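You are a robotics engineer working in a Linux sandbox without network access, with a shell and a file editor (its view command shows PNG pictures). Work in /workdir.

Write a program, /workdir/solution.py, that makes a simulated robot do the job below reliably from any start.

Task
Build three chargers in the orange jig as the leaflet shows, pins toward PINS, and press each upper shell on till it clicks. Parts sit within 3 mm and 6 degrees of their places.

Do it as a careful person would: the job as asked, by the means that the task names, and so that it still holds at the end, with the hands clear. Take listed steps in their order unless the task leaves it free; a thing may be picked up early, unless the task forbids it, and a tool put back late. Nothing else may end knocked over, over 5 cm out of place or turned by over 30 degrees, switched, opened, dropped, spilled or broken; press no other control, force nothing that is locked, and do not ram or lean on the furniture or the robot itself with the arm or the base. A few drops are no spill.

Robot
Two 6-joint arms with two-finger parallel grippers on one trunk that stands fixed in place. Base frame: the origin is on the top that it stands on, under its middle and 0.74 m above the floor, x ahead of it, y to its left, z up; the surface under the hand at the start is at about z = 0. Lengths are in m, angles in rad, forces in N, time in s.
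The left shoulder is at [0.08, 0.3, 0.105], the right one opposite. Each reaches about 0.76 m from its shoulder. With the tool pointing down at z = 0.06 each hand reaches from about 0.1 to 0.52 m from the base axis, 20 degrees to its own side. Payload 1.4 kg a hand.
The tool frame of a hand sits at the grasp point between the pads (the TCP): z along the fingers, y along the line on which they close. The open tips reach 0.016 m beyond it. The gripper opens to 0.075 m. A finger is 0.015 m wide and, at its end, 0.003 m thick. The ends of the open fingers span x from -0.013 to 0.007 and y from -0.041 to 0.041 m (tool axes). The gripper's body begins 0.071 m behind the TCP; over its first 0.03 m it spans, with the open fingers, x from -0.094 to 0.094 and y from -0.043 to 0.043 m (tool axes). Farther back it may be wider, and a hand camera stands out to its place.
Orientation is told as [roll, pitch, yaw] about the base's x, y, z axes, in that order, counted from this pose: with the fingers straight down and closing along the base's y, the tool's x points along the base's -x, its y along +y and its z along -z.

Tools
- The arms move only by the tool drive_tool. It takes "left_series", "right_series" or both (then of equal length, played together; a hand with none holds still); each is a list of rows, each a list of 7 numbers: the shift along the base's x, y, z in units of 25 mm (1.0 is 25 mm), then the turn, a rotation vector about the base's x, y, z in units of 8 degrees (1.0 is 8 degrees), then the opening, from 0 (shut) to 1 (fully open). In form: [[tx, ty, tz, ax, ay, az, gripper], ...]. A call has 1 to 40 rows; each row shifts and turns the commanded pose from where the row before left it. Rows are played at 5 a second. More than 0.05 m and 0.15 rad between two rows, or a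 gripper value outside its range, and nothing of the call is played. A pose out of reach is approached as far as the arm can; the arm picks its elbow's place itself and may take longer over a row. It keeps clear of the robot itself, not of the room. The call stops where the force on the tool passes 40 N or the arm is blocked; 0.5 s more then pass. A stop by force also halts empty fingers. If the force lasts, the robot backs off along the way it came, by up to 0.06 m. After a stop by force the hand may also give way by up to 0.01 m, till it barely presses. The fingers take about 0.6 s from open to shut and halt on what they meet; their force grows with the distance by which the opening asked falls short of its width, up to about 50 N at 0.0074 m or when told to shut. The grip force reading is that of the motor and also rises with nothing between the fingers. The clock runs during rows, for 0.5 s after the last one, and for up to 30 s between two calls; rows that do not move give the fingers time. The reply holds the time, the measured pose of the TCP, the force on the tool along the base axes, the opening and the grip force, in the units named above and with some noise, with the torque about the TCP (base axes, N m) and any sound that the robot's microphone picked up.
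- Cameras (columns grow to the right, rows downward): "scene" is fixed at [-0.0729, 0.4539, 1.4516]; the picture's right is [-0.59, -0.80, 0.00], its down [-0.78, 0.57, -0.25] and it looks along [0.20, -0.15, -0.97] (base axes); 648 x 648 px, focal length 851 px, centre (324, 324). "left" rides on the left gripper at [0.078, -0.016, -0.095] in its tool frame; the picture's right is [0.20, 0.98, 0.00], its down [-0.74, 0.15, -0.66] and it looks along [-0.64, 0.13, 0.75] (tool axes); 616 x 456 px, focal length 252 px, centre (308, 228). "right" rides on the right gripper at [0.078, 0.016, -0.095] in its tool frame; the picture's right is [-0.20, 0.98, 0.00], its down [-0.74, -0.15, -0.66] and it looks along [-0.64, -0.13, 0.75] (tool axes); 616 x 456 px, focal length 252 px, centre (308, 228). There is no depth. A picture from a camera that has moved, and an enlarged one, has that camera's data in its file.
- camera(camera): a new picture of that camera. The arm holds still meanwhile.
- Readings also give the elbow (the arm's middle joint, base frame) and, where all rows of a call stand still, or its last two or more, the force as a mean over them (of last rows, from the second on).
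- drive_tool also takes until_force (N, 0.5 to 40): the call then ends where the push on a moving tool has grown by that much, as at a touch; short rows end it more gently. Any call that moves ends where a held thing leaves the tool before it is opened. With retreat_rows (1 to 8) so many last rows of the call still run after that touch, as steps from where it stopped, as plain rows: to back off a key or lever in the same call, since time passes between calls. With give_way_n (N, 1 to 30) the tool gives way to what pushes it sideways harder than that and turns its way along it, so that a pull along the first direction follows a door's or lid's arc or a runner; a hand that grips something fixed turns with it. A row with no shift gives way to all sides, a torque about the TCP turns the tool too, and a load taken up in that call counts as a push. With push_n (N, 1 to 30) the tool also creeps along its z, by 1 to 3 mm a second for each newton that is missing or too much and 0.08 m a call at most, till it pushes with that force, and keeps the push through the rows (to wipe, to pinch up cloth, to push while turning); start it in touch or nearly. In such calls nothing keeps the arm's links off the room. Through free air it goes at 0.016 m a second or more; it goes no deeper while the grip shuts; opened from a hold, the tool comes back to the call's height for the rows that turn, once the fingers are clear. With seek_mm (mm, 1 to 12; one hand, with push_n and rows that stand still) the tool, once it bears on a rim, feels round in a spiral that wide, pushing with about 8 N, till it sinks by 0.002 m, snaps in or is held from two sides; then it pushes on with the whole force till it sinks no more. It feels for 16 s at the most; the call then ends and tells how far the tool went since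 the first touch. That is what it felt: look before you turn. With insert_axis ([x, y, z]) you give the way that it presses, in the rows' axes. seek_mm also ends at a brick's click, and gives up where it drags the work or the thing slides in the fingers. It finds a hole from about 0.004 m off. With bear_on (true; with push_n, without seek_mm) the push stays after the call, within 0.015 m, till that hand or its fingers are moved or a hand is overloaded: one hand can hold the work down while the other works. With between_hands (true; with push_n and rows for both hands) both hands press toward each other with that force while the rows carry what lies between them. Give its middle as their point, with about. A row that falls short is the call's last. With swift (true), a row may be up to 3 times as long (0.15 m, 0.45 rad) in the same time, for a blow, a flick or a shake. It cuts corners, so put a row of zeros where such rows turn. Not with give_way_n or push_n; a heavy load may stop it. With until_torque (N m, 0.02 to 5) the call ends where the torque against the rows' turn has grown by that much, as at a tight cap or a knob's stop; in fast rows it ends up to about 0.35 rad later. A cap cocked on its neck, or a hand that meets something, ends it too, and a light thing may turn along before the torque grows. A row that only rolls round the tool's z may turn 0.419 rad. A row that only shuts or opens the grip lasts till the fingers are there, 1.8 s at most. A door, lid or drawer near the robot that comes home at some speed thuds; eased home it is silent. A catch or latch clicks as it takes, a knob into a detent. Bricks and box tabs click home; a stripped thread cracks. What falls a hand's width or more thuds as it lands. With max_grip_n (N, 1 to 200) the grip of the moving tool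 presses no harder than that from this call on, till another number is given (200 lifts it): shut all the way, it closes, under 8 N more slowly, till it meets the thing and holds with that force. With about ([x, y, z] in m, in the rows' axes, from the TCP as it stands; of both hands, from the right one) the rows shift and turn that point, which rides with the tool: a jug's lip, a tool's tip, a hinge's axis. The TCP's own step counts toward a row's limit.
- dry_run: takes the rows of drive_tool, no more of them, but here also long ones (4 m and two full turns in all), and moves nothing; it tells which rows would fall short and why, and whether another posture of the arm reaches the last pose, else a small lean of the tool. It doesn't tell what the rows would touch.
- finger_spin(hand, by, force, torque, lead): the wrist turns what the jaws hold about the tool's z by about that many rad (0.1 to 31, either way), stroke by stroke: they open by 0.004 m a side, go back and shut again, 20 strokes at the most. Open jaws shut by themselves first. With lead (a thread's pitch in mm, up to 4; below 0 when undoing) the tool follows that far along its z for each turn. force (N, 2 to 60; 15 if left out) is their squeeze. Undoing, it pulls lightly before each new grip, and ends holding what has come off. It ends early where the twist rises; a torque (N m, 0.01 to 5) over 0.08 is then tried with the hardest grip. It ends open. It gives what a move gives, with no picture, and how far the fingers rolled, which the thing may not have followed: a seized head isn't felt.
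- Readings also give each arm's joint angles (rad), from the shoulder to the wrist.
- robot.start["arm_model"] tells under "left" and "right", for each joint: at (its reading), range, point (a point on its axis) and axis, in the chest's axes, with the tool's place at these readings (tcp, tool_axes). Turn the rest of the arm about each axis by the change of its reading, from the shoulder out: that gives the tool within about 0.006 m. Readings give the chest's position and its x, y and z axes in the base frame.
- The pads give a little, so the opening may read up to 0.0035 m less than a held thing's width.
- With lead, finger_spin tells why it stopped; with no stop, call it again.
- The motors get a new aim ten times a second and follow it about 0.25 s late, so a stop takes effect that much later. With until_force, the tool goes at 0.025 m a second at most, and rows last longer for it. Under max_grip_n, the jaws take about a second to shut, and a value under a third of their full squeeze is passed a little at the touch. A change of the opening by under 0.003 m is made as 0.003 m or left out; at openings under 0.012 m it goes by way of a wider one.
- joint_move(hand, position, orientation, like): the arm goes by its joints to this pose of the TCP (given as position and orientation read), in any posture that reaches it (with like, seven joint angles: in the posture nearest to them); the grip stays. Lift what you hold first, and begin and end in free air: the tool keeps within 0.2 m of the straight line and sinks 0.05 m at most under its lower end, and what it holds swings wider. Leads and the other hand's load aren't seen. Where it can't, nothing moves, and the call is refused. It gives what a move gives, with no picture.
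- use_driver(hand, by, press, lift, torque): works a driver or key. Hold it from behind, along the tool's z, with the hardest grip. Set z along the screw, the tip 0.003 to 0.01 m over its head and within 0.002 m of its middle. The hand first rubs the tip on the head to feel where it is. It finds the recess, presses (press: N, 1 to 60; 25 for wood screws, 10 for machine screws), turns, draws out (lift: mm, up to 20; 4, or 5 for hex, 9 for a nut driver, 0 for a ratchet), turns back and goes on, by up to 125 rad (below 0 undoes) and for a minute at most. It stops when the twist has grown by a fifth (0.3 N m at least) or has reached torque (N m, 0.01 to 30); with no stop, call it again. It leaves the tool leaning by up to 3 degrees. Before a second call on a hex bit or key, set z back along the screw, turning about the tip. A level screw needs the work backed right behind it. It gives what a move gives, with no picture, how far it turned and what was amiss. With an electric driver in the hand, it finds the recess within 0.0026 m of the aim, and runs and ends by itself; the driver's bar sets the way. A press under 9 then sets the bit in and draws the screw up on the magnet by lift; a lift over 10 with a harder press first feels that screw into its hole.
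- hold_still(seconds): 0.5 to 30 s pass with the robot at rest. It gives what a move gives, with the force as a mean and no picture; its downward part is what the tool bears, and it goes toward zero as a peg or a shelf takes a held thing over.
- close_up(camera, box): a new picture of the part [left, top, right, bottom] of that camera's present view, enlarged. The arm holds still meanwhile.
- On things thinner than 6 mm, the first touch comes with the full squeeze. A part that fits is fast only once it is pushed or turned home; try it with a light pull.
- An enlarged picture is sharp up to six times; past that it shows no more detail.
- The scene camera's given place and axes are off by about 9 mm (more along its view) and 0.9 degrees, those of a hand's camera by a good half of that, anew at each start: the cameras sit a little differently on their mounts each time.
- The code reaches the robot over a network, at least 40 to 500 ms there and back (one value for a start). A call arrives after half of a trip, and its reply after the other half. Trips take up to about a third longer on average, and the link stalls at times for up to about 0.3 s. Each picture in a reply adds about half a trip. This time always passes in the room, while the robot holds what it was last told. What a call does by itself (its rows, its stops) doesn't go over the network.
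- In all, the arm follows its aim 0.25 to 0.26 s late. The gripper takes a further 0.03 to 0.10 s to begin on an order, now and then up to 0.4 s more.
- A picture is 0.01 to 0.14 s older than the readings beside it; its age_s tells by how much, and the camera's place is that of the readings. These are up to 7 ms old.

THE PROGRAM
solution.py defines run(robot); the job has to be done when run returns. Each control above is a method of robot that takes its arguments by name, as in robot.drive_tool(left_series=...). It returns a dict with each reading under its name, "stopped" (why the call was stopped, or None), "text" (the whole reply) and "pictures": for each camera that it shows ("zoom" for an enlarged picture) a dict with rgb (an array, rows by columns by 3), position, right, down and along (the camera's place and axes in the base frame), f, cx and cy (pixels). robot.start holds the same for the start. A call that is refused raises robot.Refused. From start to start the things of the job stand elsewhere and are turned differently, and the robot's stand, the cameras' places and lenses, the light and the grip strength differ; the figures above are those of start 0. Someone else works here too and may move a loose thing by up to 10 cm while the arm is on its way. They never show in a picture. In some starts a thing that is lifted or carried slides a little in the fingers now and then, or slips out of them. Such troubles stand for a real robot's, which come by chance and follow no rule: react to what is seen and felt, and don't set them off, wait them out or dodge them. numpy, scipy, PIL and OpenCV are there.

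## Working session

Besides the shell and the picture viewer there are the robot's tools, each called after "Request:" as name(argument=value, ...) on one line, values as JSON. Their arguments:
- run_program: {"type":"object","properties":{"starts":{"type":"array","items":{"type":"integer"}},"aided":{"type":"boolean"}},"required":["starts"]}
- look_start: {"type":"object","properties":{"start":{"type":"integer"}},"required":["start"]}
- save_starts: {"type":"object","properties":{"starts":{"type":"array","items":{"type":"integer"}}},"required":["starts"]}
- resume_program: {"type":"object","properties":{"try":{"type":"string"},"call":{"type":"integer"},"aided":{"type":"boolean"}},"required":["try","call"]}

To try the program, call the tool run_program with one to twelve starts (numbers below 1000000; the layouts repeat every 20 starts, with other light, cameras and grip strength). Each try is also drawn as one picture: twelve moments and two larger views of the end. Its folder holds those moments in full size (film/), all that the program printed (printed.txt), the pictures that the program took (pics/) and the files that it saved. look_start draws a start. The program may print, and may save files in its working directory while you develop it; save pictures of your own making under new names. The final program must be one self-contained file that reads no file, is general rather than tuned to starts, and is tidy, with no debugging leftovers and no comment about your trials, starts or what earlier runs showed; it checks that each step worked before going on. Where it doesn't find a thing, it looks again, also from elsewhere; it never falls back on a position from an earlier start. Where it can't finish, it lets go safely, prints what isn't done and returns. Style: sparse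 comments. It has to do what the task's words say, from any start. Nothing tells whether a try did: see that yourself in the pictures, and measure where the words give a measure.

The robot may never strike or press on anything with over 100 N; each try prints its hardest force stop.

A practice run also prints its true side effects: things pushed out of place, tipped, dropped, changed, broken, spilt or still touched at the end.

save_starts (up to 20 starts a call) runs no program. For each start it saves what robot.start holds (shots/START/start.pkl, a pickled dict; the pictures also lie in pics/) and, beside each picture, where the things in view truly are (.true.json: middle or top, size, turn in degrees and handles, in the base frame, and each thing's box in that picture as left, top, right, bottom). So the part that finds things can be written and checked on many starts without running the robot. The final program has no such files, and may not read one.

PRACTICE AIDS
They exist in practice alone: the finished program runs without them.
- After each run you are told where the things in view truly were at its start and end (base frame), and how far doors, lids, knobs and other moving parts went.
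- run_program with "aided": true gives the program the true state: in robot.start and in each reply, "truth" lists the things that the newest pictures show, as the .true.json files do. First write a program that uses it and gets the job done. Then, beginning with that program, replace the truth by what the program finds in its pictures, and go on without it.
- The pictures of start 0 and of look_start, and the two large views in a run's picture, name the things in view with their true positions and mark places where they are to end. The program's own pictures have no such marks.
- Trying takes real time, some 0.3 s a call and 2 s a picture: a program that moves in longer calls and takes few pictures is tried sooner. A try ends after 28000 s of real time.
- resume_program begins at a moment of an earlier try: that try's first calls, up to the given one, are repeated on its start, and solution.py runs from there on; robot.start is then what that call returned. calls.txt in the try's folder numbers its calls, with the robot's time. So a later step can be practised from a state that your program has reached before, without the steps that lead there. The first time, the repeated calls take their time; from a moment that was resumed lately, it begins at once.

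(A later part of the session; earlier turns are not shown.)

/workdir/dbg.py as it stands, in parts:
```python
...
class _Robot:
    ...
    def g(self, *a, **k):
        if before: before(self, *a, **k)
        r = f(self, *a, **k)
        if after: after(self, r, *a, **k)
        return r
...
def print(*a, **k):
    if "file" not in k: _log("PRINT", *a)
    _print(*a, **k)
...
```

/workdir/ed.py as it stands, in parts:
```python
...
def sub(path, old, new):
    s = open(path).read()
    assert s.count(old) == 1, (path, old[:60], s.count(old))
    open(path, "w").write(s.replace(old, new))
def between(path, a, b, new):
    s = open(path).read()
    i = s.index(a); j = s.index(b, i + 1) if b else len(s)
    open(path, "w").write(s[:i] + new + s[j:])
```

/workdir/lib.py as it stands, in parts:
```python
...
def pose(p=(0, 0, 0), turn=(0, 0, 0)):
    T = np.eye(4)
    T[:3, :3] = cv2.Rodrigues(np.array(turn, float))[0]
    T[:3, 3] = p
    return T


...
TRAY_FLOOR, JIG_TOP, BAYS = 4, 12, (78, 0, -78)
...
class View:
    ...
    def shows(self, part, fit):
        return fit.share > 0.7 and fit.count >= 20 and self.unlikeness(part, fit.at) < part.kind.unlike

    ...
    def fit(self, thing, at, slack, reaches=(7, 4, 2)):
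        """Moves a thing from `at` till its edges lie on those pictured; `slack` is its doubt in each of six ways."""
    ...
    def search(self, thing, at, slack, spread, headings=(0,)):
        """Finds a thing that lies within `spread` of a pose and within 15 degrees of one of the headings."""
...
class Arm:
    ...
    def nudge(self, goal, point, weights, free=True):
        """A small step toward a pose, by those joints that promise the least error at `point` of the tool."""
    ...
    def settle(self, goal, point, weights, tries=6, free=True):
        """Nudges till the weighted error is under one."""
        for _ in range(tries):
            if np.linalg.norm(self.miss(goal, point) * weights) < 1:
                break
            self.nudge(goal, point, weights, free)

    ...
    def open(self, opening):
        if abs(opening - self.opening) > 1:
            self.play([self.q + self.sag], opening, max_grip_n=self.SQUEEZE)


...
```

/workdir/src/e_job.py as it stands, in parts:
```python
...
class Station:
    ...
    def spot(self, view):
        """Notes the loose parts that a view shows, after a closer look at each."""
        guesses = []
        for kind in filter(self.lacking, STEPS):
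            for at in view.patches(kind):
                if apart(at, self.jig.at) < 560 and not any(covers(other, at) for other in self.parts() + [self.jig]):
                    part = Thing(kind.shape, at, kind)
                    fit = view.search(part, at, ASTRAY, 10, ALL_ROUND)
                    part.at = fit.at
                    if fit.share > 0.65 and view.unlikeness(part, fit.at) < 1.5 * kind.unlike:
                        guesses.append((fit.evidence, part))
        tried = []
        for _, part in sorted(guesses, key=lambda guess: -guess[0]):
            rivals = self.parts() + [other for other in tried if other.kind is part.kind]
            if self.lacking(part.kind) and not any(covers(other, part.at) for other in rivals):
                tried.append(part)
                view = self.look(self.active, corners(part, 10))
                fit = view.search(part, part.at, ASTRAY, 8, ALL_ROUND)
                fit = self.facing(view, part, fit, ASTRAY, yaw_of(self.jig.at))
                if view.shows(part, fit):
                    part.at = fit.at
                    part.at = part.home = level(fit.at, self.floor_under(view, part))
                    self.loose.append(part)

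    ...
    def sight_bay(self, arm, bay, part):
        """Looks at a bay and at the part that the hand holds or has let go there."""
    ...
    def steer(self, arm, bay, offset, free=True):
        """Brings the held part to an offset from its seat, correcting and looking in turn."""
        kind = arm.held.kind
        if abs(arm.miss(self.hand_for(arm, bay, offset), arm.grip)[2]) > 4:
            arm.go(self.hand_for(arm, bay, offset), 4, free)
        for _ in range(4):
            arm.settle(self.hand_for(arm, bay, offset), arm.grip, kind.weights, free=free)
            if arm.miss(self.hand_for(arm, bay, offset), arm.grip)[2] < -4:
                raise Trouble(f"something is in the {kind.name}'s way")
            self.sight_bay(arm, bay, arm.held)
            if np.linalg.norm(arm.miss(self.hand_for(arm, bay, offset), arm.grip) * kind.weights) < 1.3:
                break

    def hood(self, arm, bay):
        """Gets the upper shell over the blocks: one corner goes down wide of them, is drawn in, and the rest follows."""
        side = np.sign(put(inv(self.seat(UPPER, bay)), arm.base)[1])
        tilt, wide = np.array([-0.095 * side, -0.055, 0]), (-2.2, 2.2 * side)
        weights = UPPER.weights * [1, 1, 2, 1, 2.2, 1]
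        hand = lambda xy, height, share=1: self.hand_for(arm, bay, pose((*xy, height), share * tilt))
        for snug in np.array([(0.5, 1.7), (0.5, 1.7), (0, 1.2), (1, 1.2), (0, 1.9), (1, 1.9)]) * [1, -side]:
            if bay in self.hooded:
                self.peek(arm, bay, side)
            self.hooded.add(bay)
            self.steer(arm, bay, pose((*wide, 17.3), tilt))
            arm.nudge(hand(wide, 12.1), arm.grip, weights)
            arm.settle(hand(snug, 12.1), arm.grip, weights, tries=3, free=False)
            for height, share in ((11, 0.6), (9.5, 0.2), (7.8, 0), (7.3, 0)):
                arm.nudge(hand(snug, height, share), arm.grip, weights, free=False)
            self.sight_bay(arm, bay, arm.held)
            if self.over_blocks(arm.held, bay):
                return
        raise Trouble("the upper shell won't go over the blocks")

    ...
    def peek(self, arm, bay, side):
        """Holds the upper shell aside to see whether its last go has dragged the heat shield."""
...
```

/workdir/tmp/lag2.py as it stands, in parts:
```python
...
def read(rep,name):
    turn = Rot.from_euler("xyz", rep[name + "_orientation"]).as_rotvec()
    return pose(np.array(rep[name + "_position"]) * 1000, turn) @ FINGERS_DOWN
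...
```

```bash
cd /workdir && grep -h " GO [ABC]" runs/033_start*/log.txt | awk '{print $4,$7,$8,$9,$10,$11, "|", $14,$15,$16}' > tmp/gos.txt; python - <<'E'
import numpy as np
rows=[l.split() for l in open('tmp/gos.txt')]
d=np.array([[float(v) for v in r[1:4]]+[float(r[9])] for r in rows]); name=np.array([r[0] for r in rows])
ok=d[:,3]<8.3
for lo,hi in ((-3,-0.5),(-0.5,0),(0,0.5),(0.5,1),(1,1.5),(1.5,2),(2,2.5),(2.5,5)):
    m=(d[:,1]>=lo)&(d[:,1]<hi); mx=(d[:,0]>=lo)&(d[:,0]<hi)
    print(lo,hi,'y',ok[m].sum(),m.sum(),'x',ok[mx].sum(),mx.sum())
E
```

```text
-3 -0.5 y 4 5 x 2 3
-0.5 0 y 9 9 x 13 14
0 0.5 y 20 20 x 23 24
0.5 1 y 33 35 x 22 25
1 1.5 y 44 49 x 30 32
1.5 2 y 30 35 x 22 28
2 2.5 y 13 17 x 16 21
2.5 5 y 3 10 x 28 33
```

```bash
cd /workdir && cat tmp/ghost.py; grep -n -B12 "SPOT" runs/032_start101/log.txt | cut -c1-200 | head -90
```

```text
import sys,re,glob
sys.path.insert(0,'.')
from ov import *
outs=[]
for f in sorted(sum([glob.glob(f'runs/{n}_start*/log.txt') for n in sys.argv[1:]],[])):
    txt=open(f).read(); d=f[:-8]; r=None
    for m in re.finditer(r"(?:PICK \w+|STOPOVER) ([a-z ]+)\[([^\]]+)\][^A-Z]*?(?:F \[[^A-Z]*?)*PRINT (the [a-z ]+ isn't where|no way)", txt):
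        name=m.group(1); p=np.array(m.group(2).split(),float); r=r or Run(d)
        n0=int(re.findall(r'\n *(\d+) ',txt[:m.start()])[-1])
        fs=[g for g in r.rec['fits'] if g['name']==name and g['how']=='best' and g['n']<=n0 and np.linalg.norm(g['at'][:2,3]-p[:2])<4]
        if not fs: continue
        g=fs[-1]; v,t=r.setup(g); uv=v.project(g['at'][:3,3]+[0,0,8]).astype(int)
        img=r.raw(g['n'])['rgb'].copy(); draw(img,v,t,g['at'],1)
        img=np.pad(img,((110,110),(110,110),(0,0)))[max(uv[1],0):uv[1]+220,max(uv[0],0):uv[0]+220]
        img=np.ascontiguousarray(img); cv2.putText(img,f"{d[6:8]}/{d[14:]} {name[:4]}",(3,14),0,0.5,(255,255,0),1); outs.append(img)
        print(d,name,p,g['n'],round(g['share'],2),g['count'],round(v.unlikeness(t,g['at']),2))
outs=outs[:24]; outs+=[np.zeros((220,220,3),np.uint8)]*(-len(outs)%6)
Image.fromarray(np.vstack([np.hstack(outs[i:i+6]) for i in range(0,len(outs),6)])).save('tmp/ov.png')
86-  30    117     fit #30 board 0.66/59 at [545.07 454.68  12.17] d 1.8 0.7 5.8 7 34 3138
87-  30    117       unlike #30 board 0.41 yaw 0.07
88-  30    117       unlike #30 board 0.44 yaw -3.08
89-  31    119     best #31 heat shield 0.77/25 at [371.54 559.03   4.58] d 5.4 8.1 0.5 1 -16 -1531
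90-  31    119     fit #31 heat shield 0.77/24 at [373.51 560.18   2.4 ] d 3.6 6.8 -1.7 -25 -3 1609
91-  31    119       unlike #31 heat shield 0.44 yaw 1.53
92-  31    119       unlike #31 heat shield 0.45 yaw -1.61
93-  31    119       unlike #31 heat shield 0.44 yaw 1.53
94-  32    120     best #32 heat shield 0.67/27 at [359.6  639.79   2.91] d -4.7 -4.0 -4.9 27 2 13
95-  32    120     fit #32 heat shield 0.67/27 at [359.71 639.64   2.84] d -4.8 -3.9 -5.0 -3 51 -3133
96-  32    120       unlike #32 heat shield 0.31 yaw -0.06
97-  32    120       unlike #32 heat shield 0.31 yaw 3.08
98:  32    120 SPOT [('low', 271, 503, 4), ('low', 276, 655, 4), ('low', 274, 579, 4), ('boa', 389, 498, 4), ('por', 457, 495, 4), ('por', 459, 570, 4)]
--
250- 115    362       unlike #115 board 0.42 yaw 3.11
251- 115    362       unlike #115 board 0.21 yaw -0.04
252- 116    364     best #116 board 0.97/72 at [396.81 652.02   6.33] d 0.1 -0.1 -0.0 3 15 4
253- 116    364     fit #116 board 0.59/63 at [391.34 648.39  10.92] d -5.1 -4.0 4.7 -29 -31 -3135
254- 116    364       unlike #116 board 0.24 yaw -0.04
255- 116    364       unlike #116 board 0.42 yaw 3.10
256- 116    364       unlike #116 board 0.24 yaw -0.04
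257- 117    365     best #117 port block 1.00/45 at [466.29 647.1    7.32] d 1.4 1.6 1.7 -3 10 3044
258- 117    365     fit #117 port block 0.96/47 at [466.01 646.86   7.63] d 1.7 1.8 2.0 -9 -2 -99
259- 117    365       unlike #117 port block 0.15 yaw -0.04
260- 117    365       unlike #117 port block 0.21 yaw 3.10
261- 117    365       unlike #117 port block 0.15 yaw -0.04
262: 117    365 SPOT [('boa', 389, 498, 4), ('por', 457, 495, 4), ('por', 459, 570, 4), ('boa', 394, 577, 4), ('boa', 397, 652, 4), ('por', 466, 647, 4)]
--
510- 234    643       unlike #234 heat shield 0.14 yaw 2.74
511- 234    643       unlike #234 heat shield 0.13 yaw -0.41
512- 235    645     best #235 heat shield 1.00/33 at [383.85 -88.79   3.33] d -2.4 -0.7 -2.8 12 2 -22
513- 235    645     fit #235 heat shield 1.00/33 at [383.98 -88.81   3.22] d -2.6 -0.8 -2.9 5 -20 3119
514- 235    645       unlike #235 heat shield 0.18 yaw -0.41
515- 235    645       unlike #235 heat shield 0.18 yaw 2.73
516- 235    645       unlike #235 heat shield 0.18 yaw -0.41
517- 236    647     best #236 heat shield 0.85/26 at [240.3   38.49  18.88] d 0.6 3.2 3.9 -14 -3 -34
518- 236    647     fit #236 heat shield 0.85/26 at [240.19  38.37  19.06] d 0.6 3.3 4.1 -8 22 3107
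519- 236    647       unlike #236 heat shield 0.14 yaw -0.40
520- 236    647       unlike #236 heat shield 0.14 yaw 2.75
521- 236    647       unlike #236 heat shield 0.14 yaw -0.40
522: 236    647 SPOT [('por', 457, 495, 4), ('por', 459, 570, 4), ('por', 466, 647, 4), ('pin', 286, -129, 4), ('upp', 199, -92, 4), ('upp', 229, -22, 4), ('pin', 316, -59, 4), ('pin', 345, 10, 4), ('
--
915- 451   1166   CONFIRMED 0.3 0.6 0.0 0 0 -2
916- 451   1166 STOCK heat shield
917- 452   1170    l move9 111111 at [176.7 441.8 136.2] miss 1.9 0.2 -1.2 -4 -2 2 | dq [ 2.  6.  0. -5. -4.  5.] sag [ -8. -10.  -6.   8.  -2.  -7.] F [1.1, 0.1, -0.8] w 25.1
918- 453   1176    r move26 111111 at [341.2 -72.6 135.3] miss -0.7 -1.7 -0.3 -6 0 2 | dq [-0. -3.  6.  1.  5. -2.] sag [-2. -3.  7. -7.  1. -3.] F [-3.6, -3.8, -1.5] w 39.0
919- 454   1178     best #454 heat shield 1.00/26 at [412.54 -20.91   5.45] d -5.7 -3.9 1.5 -7 13 2743
920- 454   1178     best #454 heat shield 1.00/30 at [383.95 -89.63   5.37] d -4.5 -1.3 1.4 -20 23 2739
921- 454   1178     best #454 heat shield 0.69/24 at [303.99 148.74   4.17] d 1.1 -1.6 0.2 5 6 1580
922- 455   1180     best #455 heat shield 1.00/52 at [385.38 -89.78   3.25] d -1.3 -0.4 -2.1 13 10 -5
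923- 455   1180     fit #455 heat shield 1.00/53 at [385.38 -89.85   3.29] d -1.4 -0.4 -2.1 20 -25 3136
924- 455   1180       unlike #455 heat shield 0.09 yaw -0.41
925- 455   1180       unlike #455 heat shield 0.09 yaw 2.73
926- 455   1180       unlike #455 heat shield 0.09 yaw -0.41
927: 455   1180 SPOT [('upp', 199, -92, 4), ('upp', 229, -22, 4), ('hea', 356, -158, 4), ('hea', 240, 38, 4), ('hea', 385, -90, 4)]
--
940- 463   1201 PRINT the heat shield isn't where it was; trying again
941- 463   1201 RECOVER left
942- 464   1202    l open 64.1 -> 64.1 0.2
943- 464   1202 STOCK heat shield
944- 465   1205    l move10 111111 at [207.2  88.4 134.4] miss -1.0 -0.6 0.6 -5 -4 -4 | dq [ 5. -6.  4. -5.  1.  1.] sag [ -2. -11.  -3.   4.  -3.  -4.] F [1.9, -2.7, 0.7] w 64.1
945- 466   1207     best #466 heat shield 0.71/21 at [530.71 258.58   3.93] d -7.8 2.7 -0.1 4 -5 2981
946- 466   1207     best #466 upper shell 0.95/56 at [254.63  46.33   6.28] d -2.3 2.8 2.3 -6 4 -407
947- 467   1210     best #467 upper shell 0.96/151 at [255.41  45.65   4.8 ] d 1.0 -0.3 -1.5 2 -3 1
948- 467   1210     fit #467 upper shell 0.87/147 at [255.44  45.61   4.71] d 1.0 -0.3 -1.6 6 2 -3141
949- 467   1210       unlike #467 upper shell 0.11 yaw -0.41
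950- 467   1210       unlike #467 upper shell 0.14 yaw 2.73
951- 467   1210       unlike #467 upper shell 0.11 yaw -0.41
952: 467   1210 SPOT [('upp', 199, -92, 4), ('upp', 229, -22, 4), ('hea', 356, -158, 4), ('hea', 385, -90, 4), ('upp', 255, 46, 4)]
--
1281- 474   1231     fit #474 heat shield 0.33/7 at [228.76   2.07  13.88] d 3.4 -37.9 9.9 666 -170 152
1282- 474   1231     fit #474 heat shield 0.65/13 at [227.66  -1.02  13.16] d 3.6 -41.2 9.2 671 -168 108
1283- 474   1231     fit #474 heat shield 0.00/0 at [228.26  -0.94  12.92] d 4.1 -40.9 8.9 831 -188 152
1284- 474   1231     fit #474 heat shield 0.62/12 at [228.18  -0.93  12.  ] d 4.0 -40.9 8.0 691 -158 119
1285- 474   1231     fit #474 heat shield 0.42/8 at [228.19  -0.43  11.54] d 3.9 -40.4 7.5 733 -169 220
1286- 474   1231     fit #474 heat shield 0.65/13 at [228.21  -0.91  12.35] d 4.1 -40.9 8.3 690 -168 113
1287- 474   1231     fit #474 heat shield 0.67/12 at [228.2   -2.68  10.74] d 4.7 -42.5 6.7 646 -213 124
1288- 474   1231     fit #474 heat shield 0.33/6 at [230.46   0.68  10.4 ] d 5.5 -38.5 6.4 658 -193 151
1289- 474   1231     fit #474 heat shield 0.64/14 at [228.05  -1.87  11.8 ] d 4.3 -41.8 7.8 662 -175 114
1290- 474   1231     fit #474 heat shield 0.64/13 at [229.5   -0.62  11.58] d 5.1 -40.1 7.6 729 -219 141
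1291- 474   1231     fit #474 heat shield 0.64/13 at [227.95  -1.13  12.3 ] d 3.9 -41.2 8.3 681 -150 90
1292- 475   1235    l move4 111111 at [218.4 118.9 133. ] miss 0.3 -1.6 2.0 -4 -0 -3 | dq [  2.   2. -11.   5.  -2.  -1.] sag [ 0. -9. -4.  6. -4. -2.] F [1.7, -4.0, 1.0] w 75.0
1293: 476   1237 SPOT [('upp', 199, -92, 4), ('upp', 229, -22, 4), ('hea', 356, -158, 4), ('hea', 385, -90, 4), ('upp', 255, 46, 4)]
1294- 477   1241    l move21 111111 at [180.5 439.4 133.9] miss -2.0 2.5 1.1 -6 6 -0 | dq [-15.   9. -10.   8.   0. -15.] sag [-5. -6. -7.  9. -4. -8.] F [1.6, 0.5, 0.9] w 75.0
1295- 478   1247    r move22 111111 at [222.2 -75.4 134.5] miss 0.5 -1.2 0.5 -2 -8 3 | dq [ 1. -5.  3. -1.  8. -2.] sag [-1. -2.  5. -6.  0. -3.] F [-2.1, -3.0, -2.9] w 39.0
1296: 479   1248 SPOT [('upp', 199, -92, 4), ('upp', 229, -22, 4), ('hea', 356, -158, 4), ('hea', 385, -90, 4), ('upp', 255, 46, 4)]
1297- 480   1254    r move22 111111 at [ 177.8 -440.3  135.9] miss 0.7 -2.0 -0.9 6 -4 0 | dq [-7.  9. -4. -3. -7. -7.] sag [-4.  1.  3. -7. -2. -5.] F [0.4, 0.2, -1.1] w 39.0
1298- 481   1261    l move25 111111 at [348.4 106.2 136.8] miss -0.1 -0.7 -1.8 0 1 3 | dq [ 1.  1.  5. -6. -0.  4.] sag [-5. -5. -5.  7. -4. -6.] F [-3.7, 2.8, -1.6] w 75.0
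1299: 482   1263 SPOT [('upp', 199, -92, 4), ('upp', 229, -22, 4), ('hea', 356, -158, 4), ('hea', 385, -90, 4), ('upp', 255, 46, 4)]
1300- 483   1270    l move26 111111 at [179.9 440.9 134.4] miss -1.4 1.1 0.6 -2 3 -3 | dq [ -7.   2.  -3.   4.   1. -11.] sag [ -7.  -5.  -7.   8.  -4. -10.] F [2.5, 1.3, 1.0] w 75.0
```

```bash
cd /workdir && cat > tmp/spots.py <<'E'
import re,glob,sys,numpy as np,ast
from collections import defaultdict
R=defaultdict(list)
for f in sorted(sum([glob.glob(f'runs/{n}_start*/log.txt') for n in sys.argv[1:]],[])):
    L=open(f).read().split('\n'); seen=set(); fits=[]
    for i,l in enumerate(L):
        m=re.search(r' best #(\d+) ([a-z ]+) ([\d.]+)/(\d+) at \[([^\]]+)\]',l)
        if m: fits.append((m.group(2),float(m.group(3)),int(m.group(4)),np.array(m.group(5).split(),float),int(m.group(1))))
        if ' SPOT ' in l:
            for p in ast.literal_eval(l.split('SPOT ')[1]):
                if p in seen: continue
                seen.add(p)
                c=[g for g in fits if g[0][:3]==p[0] and np.linalg.norm(g[3][:2]-p[1:3])<3]
                if c: R[p[0]].append((c[-1][2],c[-1][1],round(c[-1][3][2]-p[3],1),f[5:-8],p[1:3],c[-1][4]))
            fits=[]
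for k,v in R.items():
    print(k,len(v),'count pct',np.percentile([x[0] for x in v],[1,5,25,50]),'z pct',np.percentile([x[2] for x in v],[0,1,5,50,95,99,100]))
    for x in sorted(v)[:7]: print('    ',x)
    print('  z',[(x[0],x[2],x[3]) for x in v if abs(x[2])>8.5])
E
python tmp/spots.py 027 028 029 032 033
```

```text
low 177 count pct [141.04 192.8  234.   276.  ] z pct [-8.    -4.82  -2.32   0.8    3.22   3.992  5.2  ]
     (112, 0.83, np.float64(-0.2), '028_start77', (273, 494), 1286)
     (138, 0.9, np.float64(-1.1), '027_start70', (202, 310), 25)
     (142, 0.9, np.float64(-5.2), '028_start77', (254, 506), 32)
     (155, 0.93, np.float64(-8.0), '028_start77', (242, 349), 1374)
     (178, 0.95, np.float64(3.7), '033_start86', (248, 615), 26)
     (178, 0.95, np.float64(3.8), '027_start66', (259, 627), 26)
     (180, 0.92, np.float64(-1.3), '029_start97', (247, 518), 26)
  z []
boa 182 count pct [46.81 65.   77.   93.  ] z pct [-13.8    -4.414  -3.      0.65    3.295   4.876  11.4  ]
     (42, 1.0, np.float64(-0.9), '028_start78', (355, 408), 32)
     (46, 1.0, np.float64(-0.1), '028_start81', (389, 636), 31)
     (47, 0.99, np.float64(0.5), '027_start61', (386, 627), 30)
     (57, 0.93, np.float64(-1.2), '032_start98', (418, 253), 30)
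     (57, 1.0, np.float64(1.0), '029_start84', (410, 319), 31)
     (58, 1.0, np.float64(4.8), '032_start106', (348, 627), 31)
     (59, 0.93, np.float64(0.6), '033_start98', (390, 403), 28)
  z [(117, np.float64(11.4), '028_start77'), (172, np.float64(-13.8), '028_start77')]
por 185 count pct [21. 26. 40. 48.] z pct [-5.4   -2.88  -1.84   2.1    4.9    5.732 13.2  ]
     (21, 1.0, np.float64(1.7), '027_start69', (453, 404), 191)
     (21, 1.0, np.float64(3.2), '028_start73', (433, 321), 30)
     (21, 1.0, np.float64(3.6), '027_start64', (484, 351), 39)
     (21, 1.0, np.float64(4.9), '027_start65', (436, 169), 382)
     (23, 1.0, np.float64(1.9), '028_start78', (419, 423), 31)
     (24, 1.0, np.float64(0.3), '027_start65', (443, 243), 37)
     (24, 1.0, np.float64(2.5), '033_start98', (483, 267), 32)
  z [(67, np.float64(13.2), '028_start77')]
upp 175 count pct [108.1 130.4 160.  181. ] z pct [-5.3   -4.478 -4.03  -1.8    1.4    2.878  3.5  ]
     (85, 0.99, np.float64(-4.2), '029_start92', (223, -277), 370)
     (97, 1.0, np.float64(0.1), '028_start83', (213, -155), 513)
     (112, 1.0, np.float64(-3.2), '027_start62', (191, -164), 206)
     (113, 1.0, np.float64(-0.2), '033_start63', (229, -143), 650)
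     (118, 1.0, np.float64(-3.1), '028_start82', (198, -127), 218)
     (118, 1.0, np.float64(-0.0), '027_start65', (208, -316), 287)
     (126, 1.0, np.float64(-2.6), '028_start68', (203, -215), 353)
  z []
pin 174 count pct [31.3  42.95 69.   85.  ] z pct [-4.1   -3.927 -3.235 -1.25   2.035  3.554  4.2  ]
     (23, 0.85, np.float64(-1.4), '033_start86', (608, 495), 132)
     (24, 1.0, np.float64(-1.6), '032_start105', (328, -465), 299)
     (34, 1.0, np.float64(2.8), '029_start84', (351, -355), 216)
     (36, 0.91, np.float64(0.5), '029_start87', (341, -293), 232)
     (36, 0.93, np.float64(3.5), '032_start98', (339, -380), 303)
     (36, 1.0, np.float64(-0.7), '028_start73', (322, -168), 257)
     (39, 0.9, np.float64(3.3), '033_start98', (339, -379), 210)
  z []
hea 184 count pct [20. 21. 31. 38.] z pct [-7.    -4.953 -3.185  0.3    4.085 14.817 18.7  ]
     (20, 1.0, np.float64(-0.9), '033_start94', (424, -97), 209)
     (20, 1.0, np.float64(-0.5), '032_start94', (422, -97), 258)
     (20, 1.0, np.float64(0.0), '032_start107', (344, 281), 39)
     (20, 1.0, np.float64(0.1), '029_start86', (350, -37), 472)
     (20, 1.0, np.float64(0.3), '033_start86', (350, -37), 476)
     (20, 1.0, np.float64(1.1), '033_start68', (350, -38), 236)
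     (20, 1.0, np.float64(1.2), '032_start96', (405, -48), 192)
  z [(38, np.float64(14.8), '028_start81'), (26, np.float64(14.9), '032_start101'), (31, np.float64(18.7), '033_start86')]
```

```bash
cd /workdir && PYTHONPATH=. python - <<'E'
from ed import *
sub(J,"""                if view.shows(part, fit):
                    part.at = fit.at
                    part.at = part.home""","""                if view.shows(part, fit) and fit.at[2, 3] < TRAY_FLOOR + 9:
                    part.at = fit.at
                    part.at = part.home""")
between(J,"        for snug in np.array([(0.5, 1.7)","            self.sight_bay(arm, bay, arm.held)\n            if self.over_blocks","""        for snug in np.array([(0.8, 0.8), (0.8, 0.8), (0.3, 0.3), (1.3, 1.3), (0.3, 1.3), (1.3, 0.3)]) * [1, -side]:
            if bay in self.hooded:
                self.peek(arm, bay, side)
            self.hooded.add(bay)
            self.steer(arm, bay, pose((*wide, 16.8), tilt))
            arm.nudge(hand(wide, 11.6), arm.grip, weights)
            arm.settle(hand(snug, 11.6), arm.grip, weights, tries=3, free=False)
            for height, share in ((10.2, 1), (8.6, 0.9), (7.6, 0.45), (7, 0)):
                arm.nudge(hand(snug, height, share), arm.grip, weights, free=False)
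""")
E
grep -n -A22 "def hood" src/e_job.py; cat ed.py; ./build.sh
```

```text
378:    def hood(self, arm, bay):
379-        """Gets the upper shell over the blocks: one corner goes down wide of them, is drawn in, and the rest follows."""
380-        side = np.sign(put(inv(self.seat(UPPER, bay)), arm.base)[1])
381-        tilt, wide = np.array([-0.095 * side, -0.055, 0]), (-2.2, 2.2 * side)
382-        weights = UPPER.weights * [1, 1, 2, 1, 2.2, 1]
383-        hand = lambda xy, height, share=1: self.hand_for(arm, bay, pose((*xy, height), share * tilt))
384-        for snug in np.array([(0.8, 0.8), (0.8, 0.8), (0.3, 0.3), (1.3, 1.3), (0.3, 1.3), (1.3, 0.3)]) * [1, -side]:
385-            if bay in self.hooded:
386-                self.peek(arm, bay, side)
387-            self.hooded.add(bay)
388-            self.steer(arm, bay, pose((*wide, 16.8), tilt))
389-            arm.nudge(hand(wide, 11.6), arm.grip, weights)
390-            arm.settle(hand(snug, 11.6), arm.grip, weights, tries=3, free=False)
391-            for height, share in ((10.2, 1), (8.6, 0.9), (7.6, 0.45), (7, 0)):
392-                arm.nudge(hand(snug, height, share), arm.grip, weights, free=False)
393-            self.sight_bay(arm, bay, arm.held)
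394-            if self.over_blocks(arm.held, bay):
395-                return
396-        raise Trouble("the upper shell won't go over the blocks")
397-
398-    def over_blocks(self, upper, bay):
399-        return (self.offset(upper, bay) < (4, 4, 10.3)).all() and (upper.at - self.seat(UPPER, bay))[2, 3] < 9.3
400-
B, C, D, J = "src/b_things.py", "src/c_vision.py", "src/d_arm.py", "src/e_job.py"
def sub(path, old, new):
    s = open(path).read()
    assert s.count(old) == 1, (path, old[:60], s.count(old))
    open(path, "w").write(s.replace(old, new))
def between(path, a, b, new):
    s = open(path).read()
    i = s.index(a); j = s.index(b, i + 1) if b else len(s)
    open(path, "w").write(s[:i] + new + s[j:])
1434 lib.py
```

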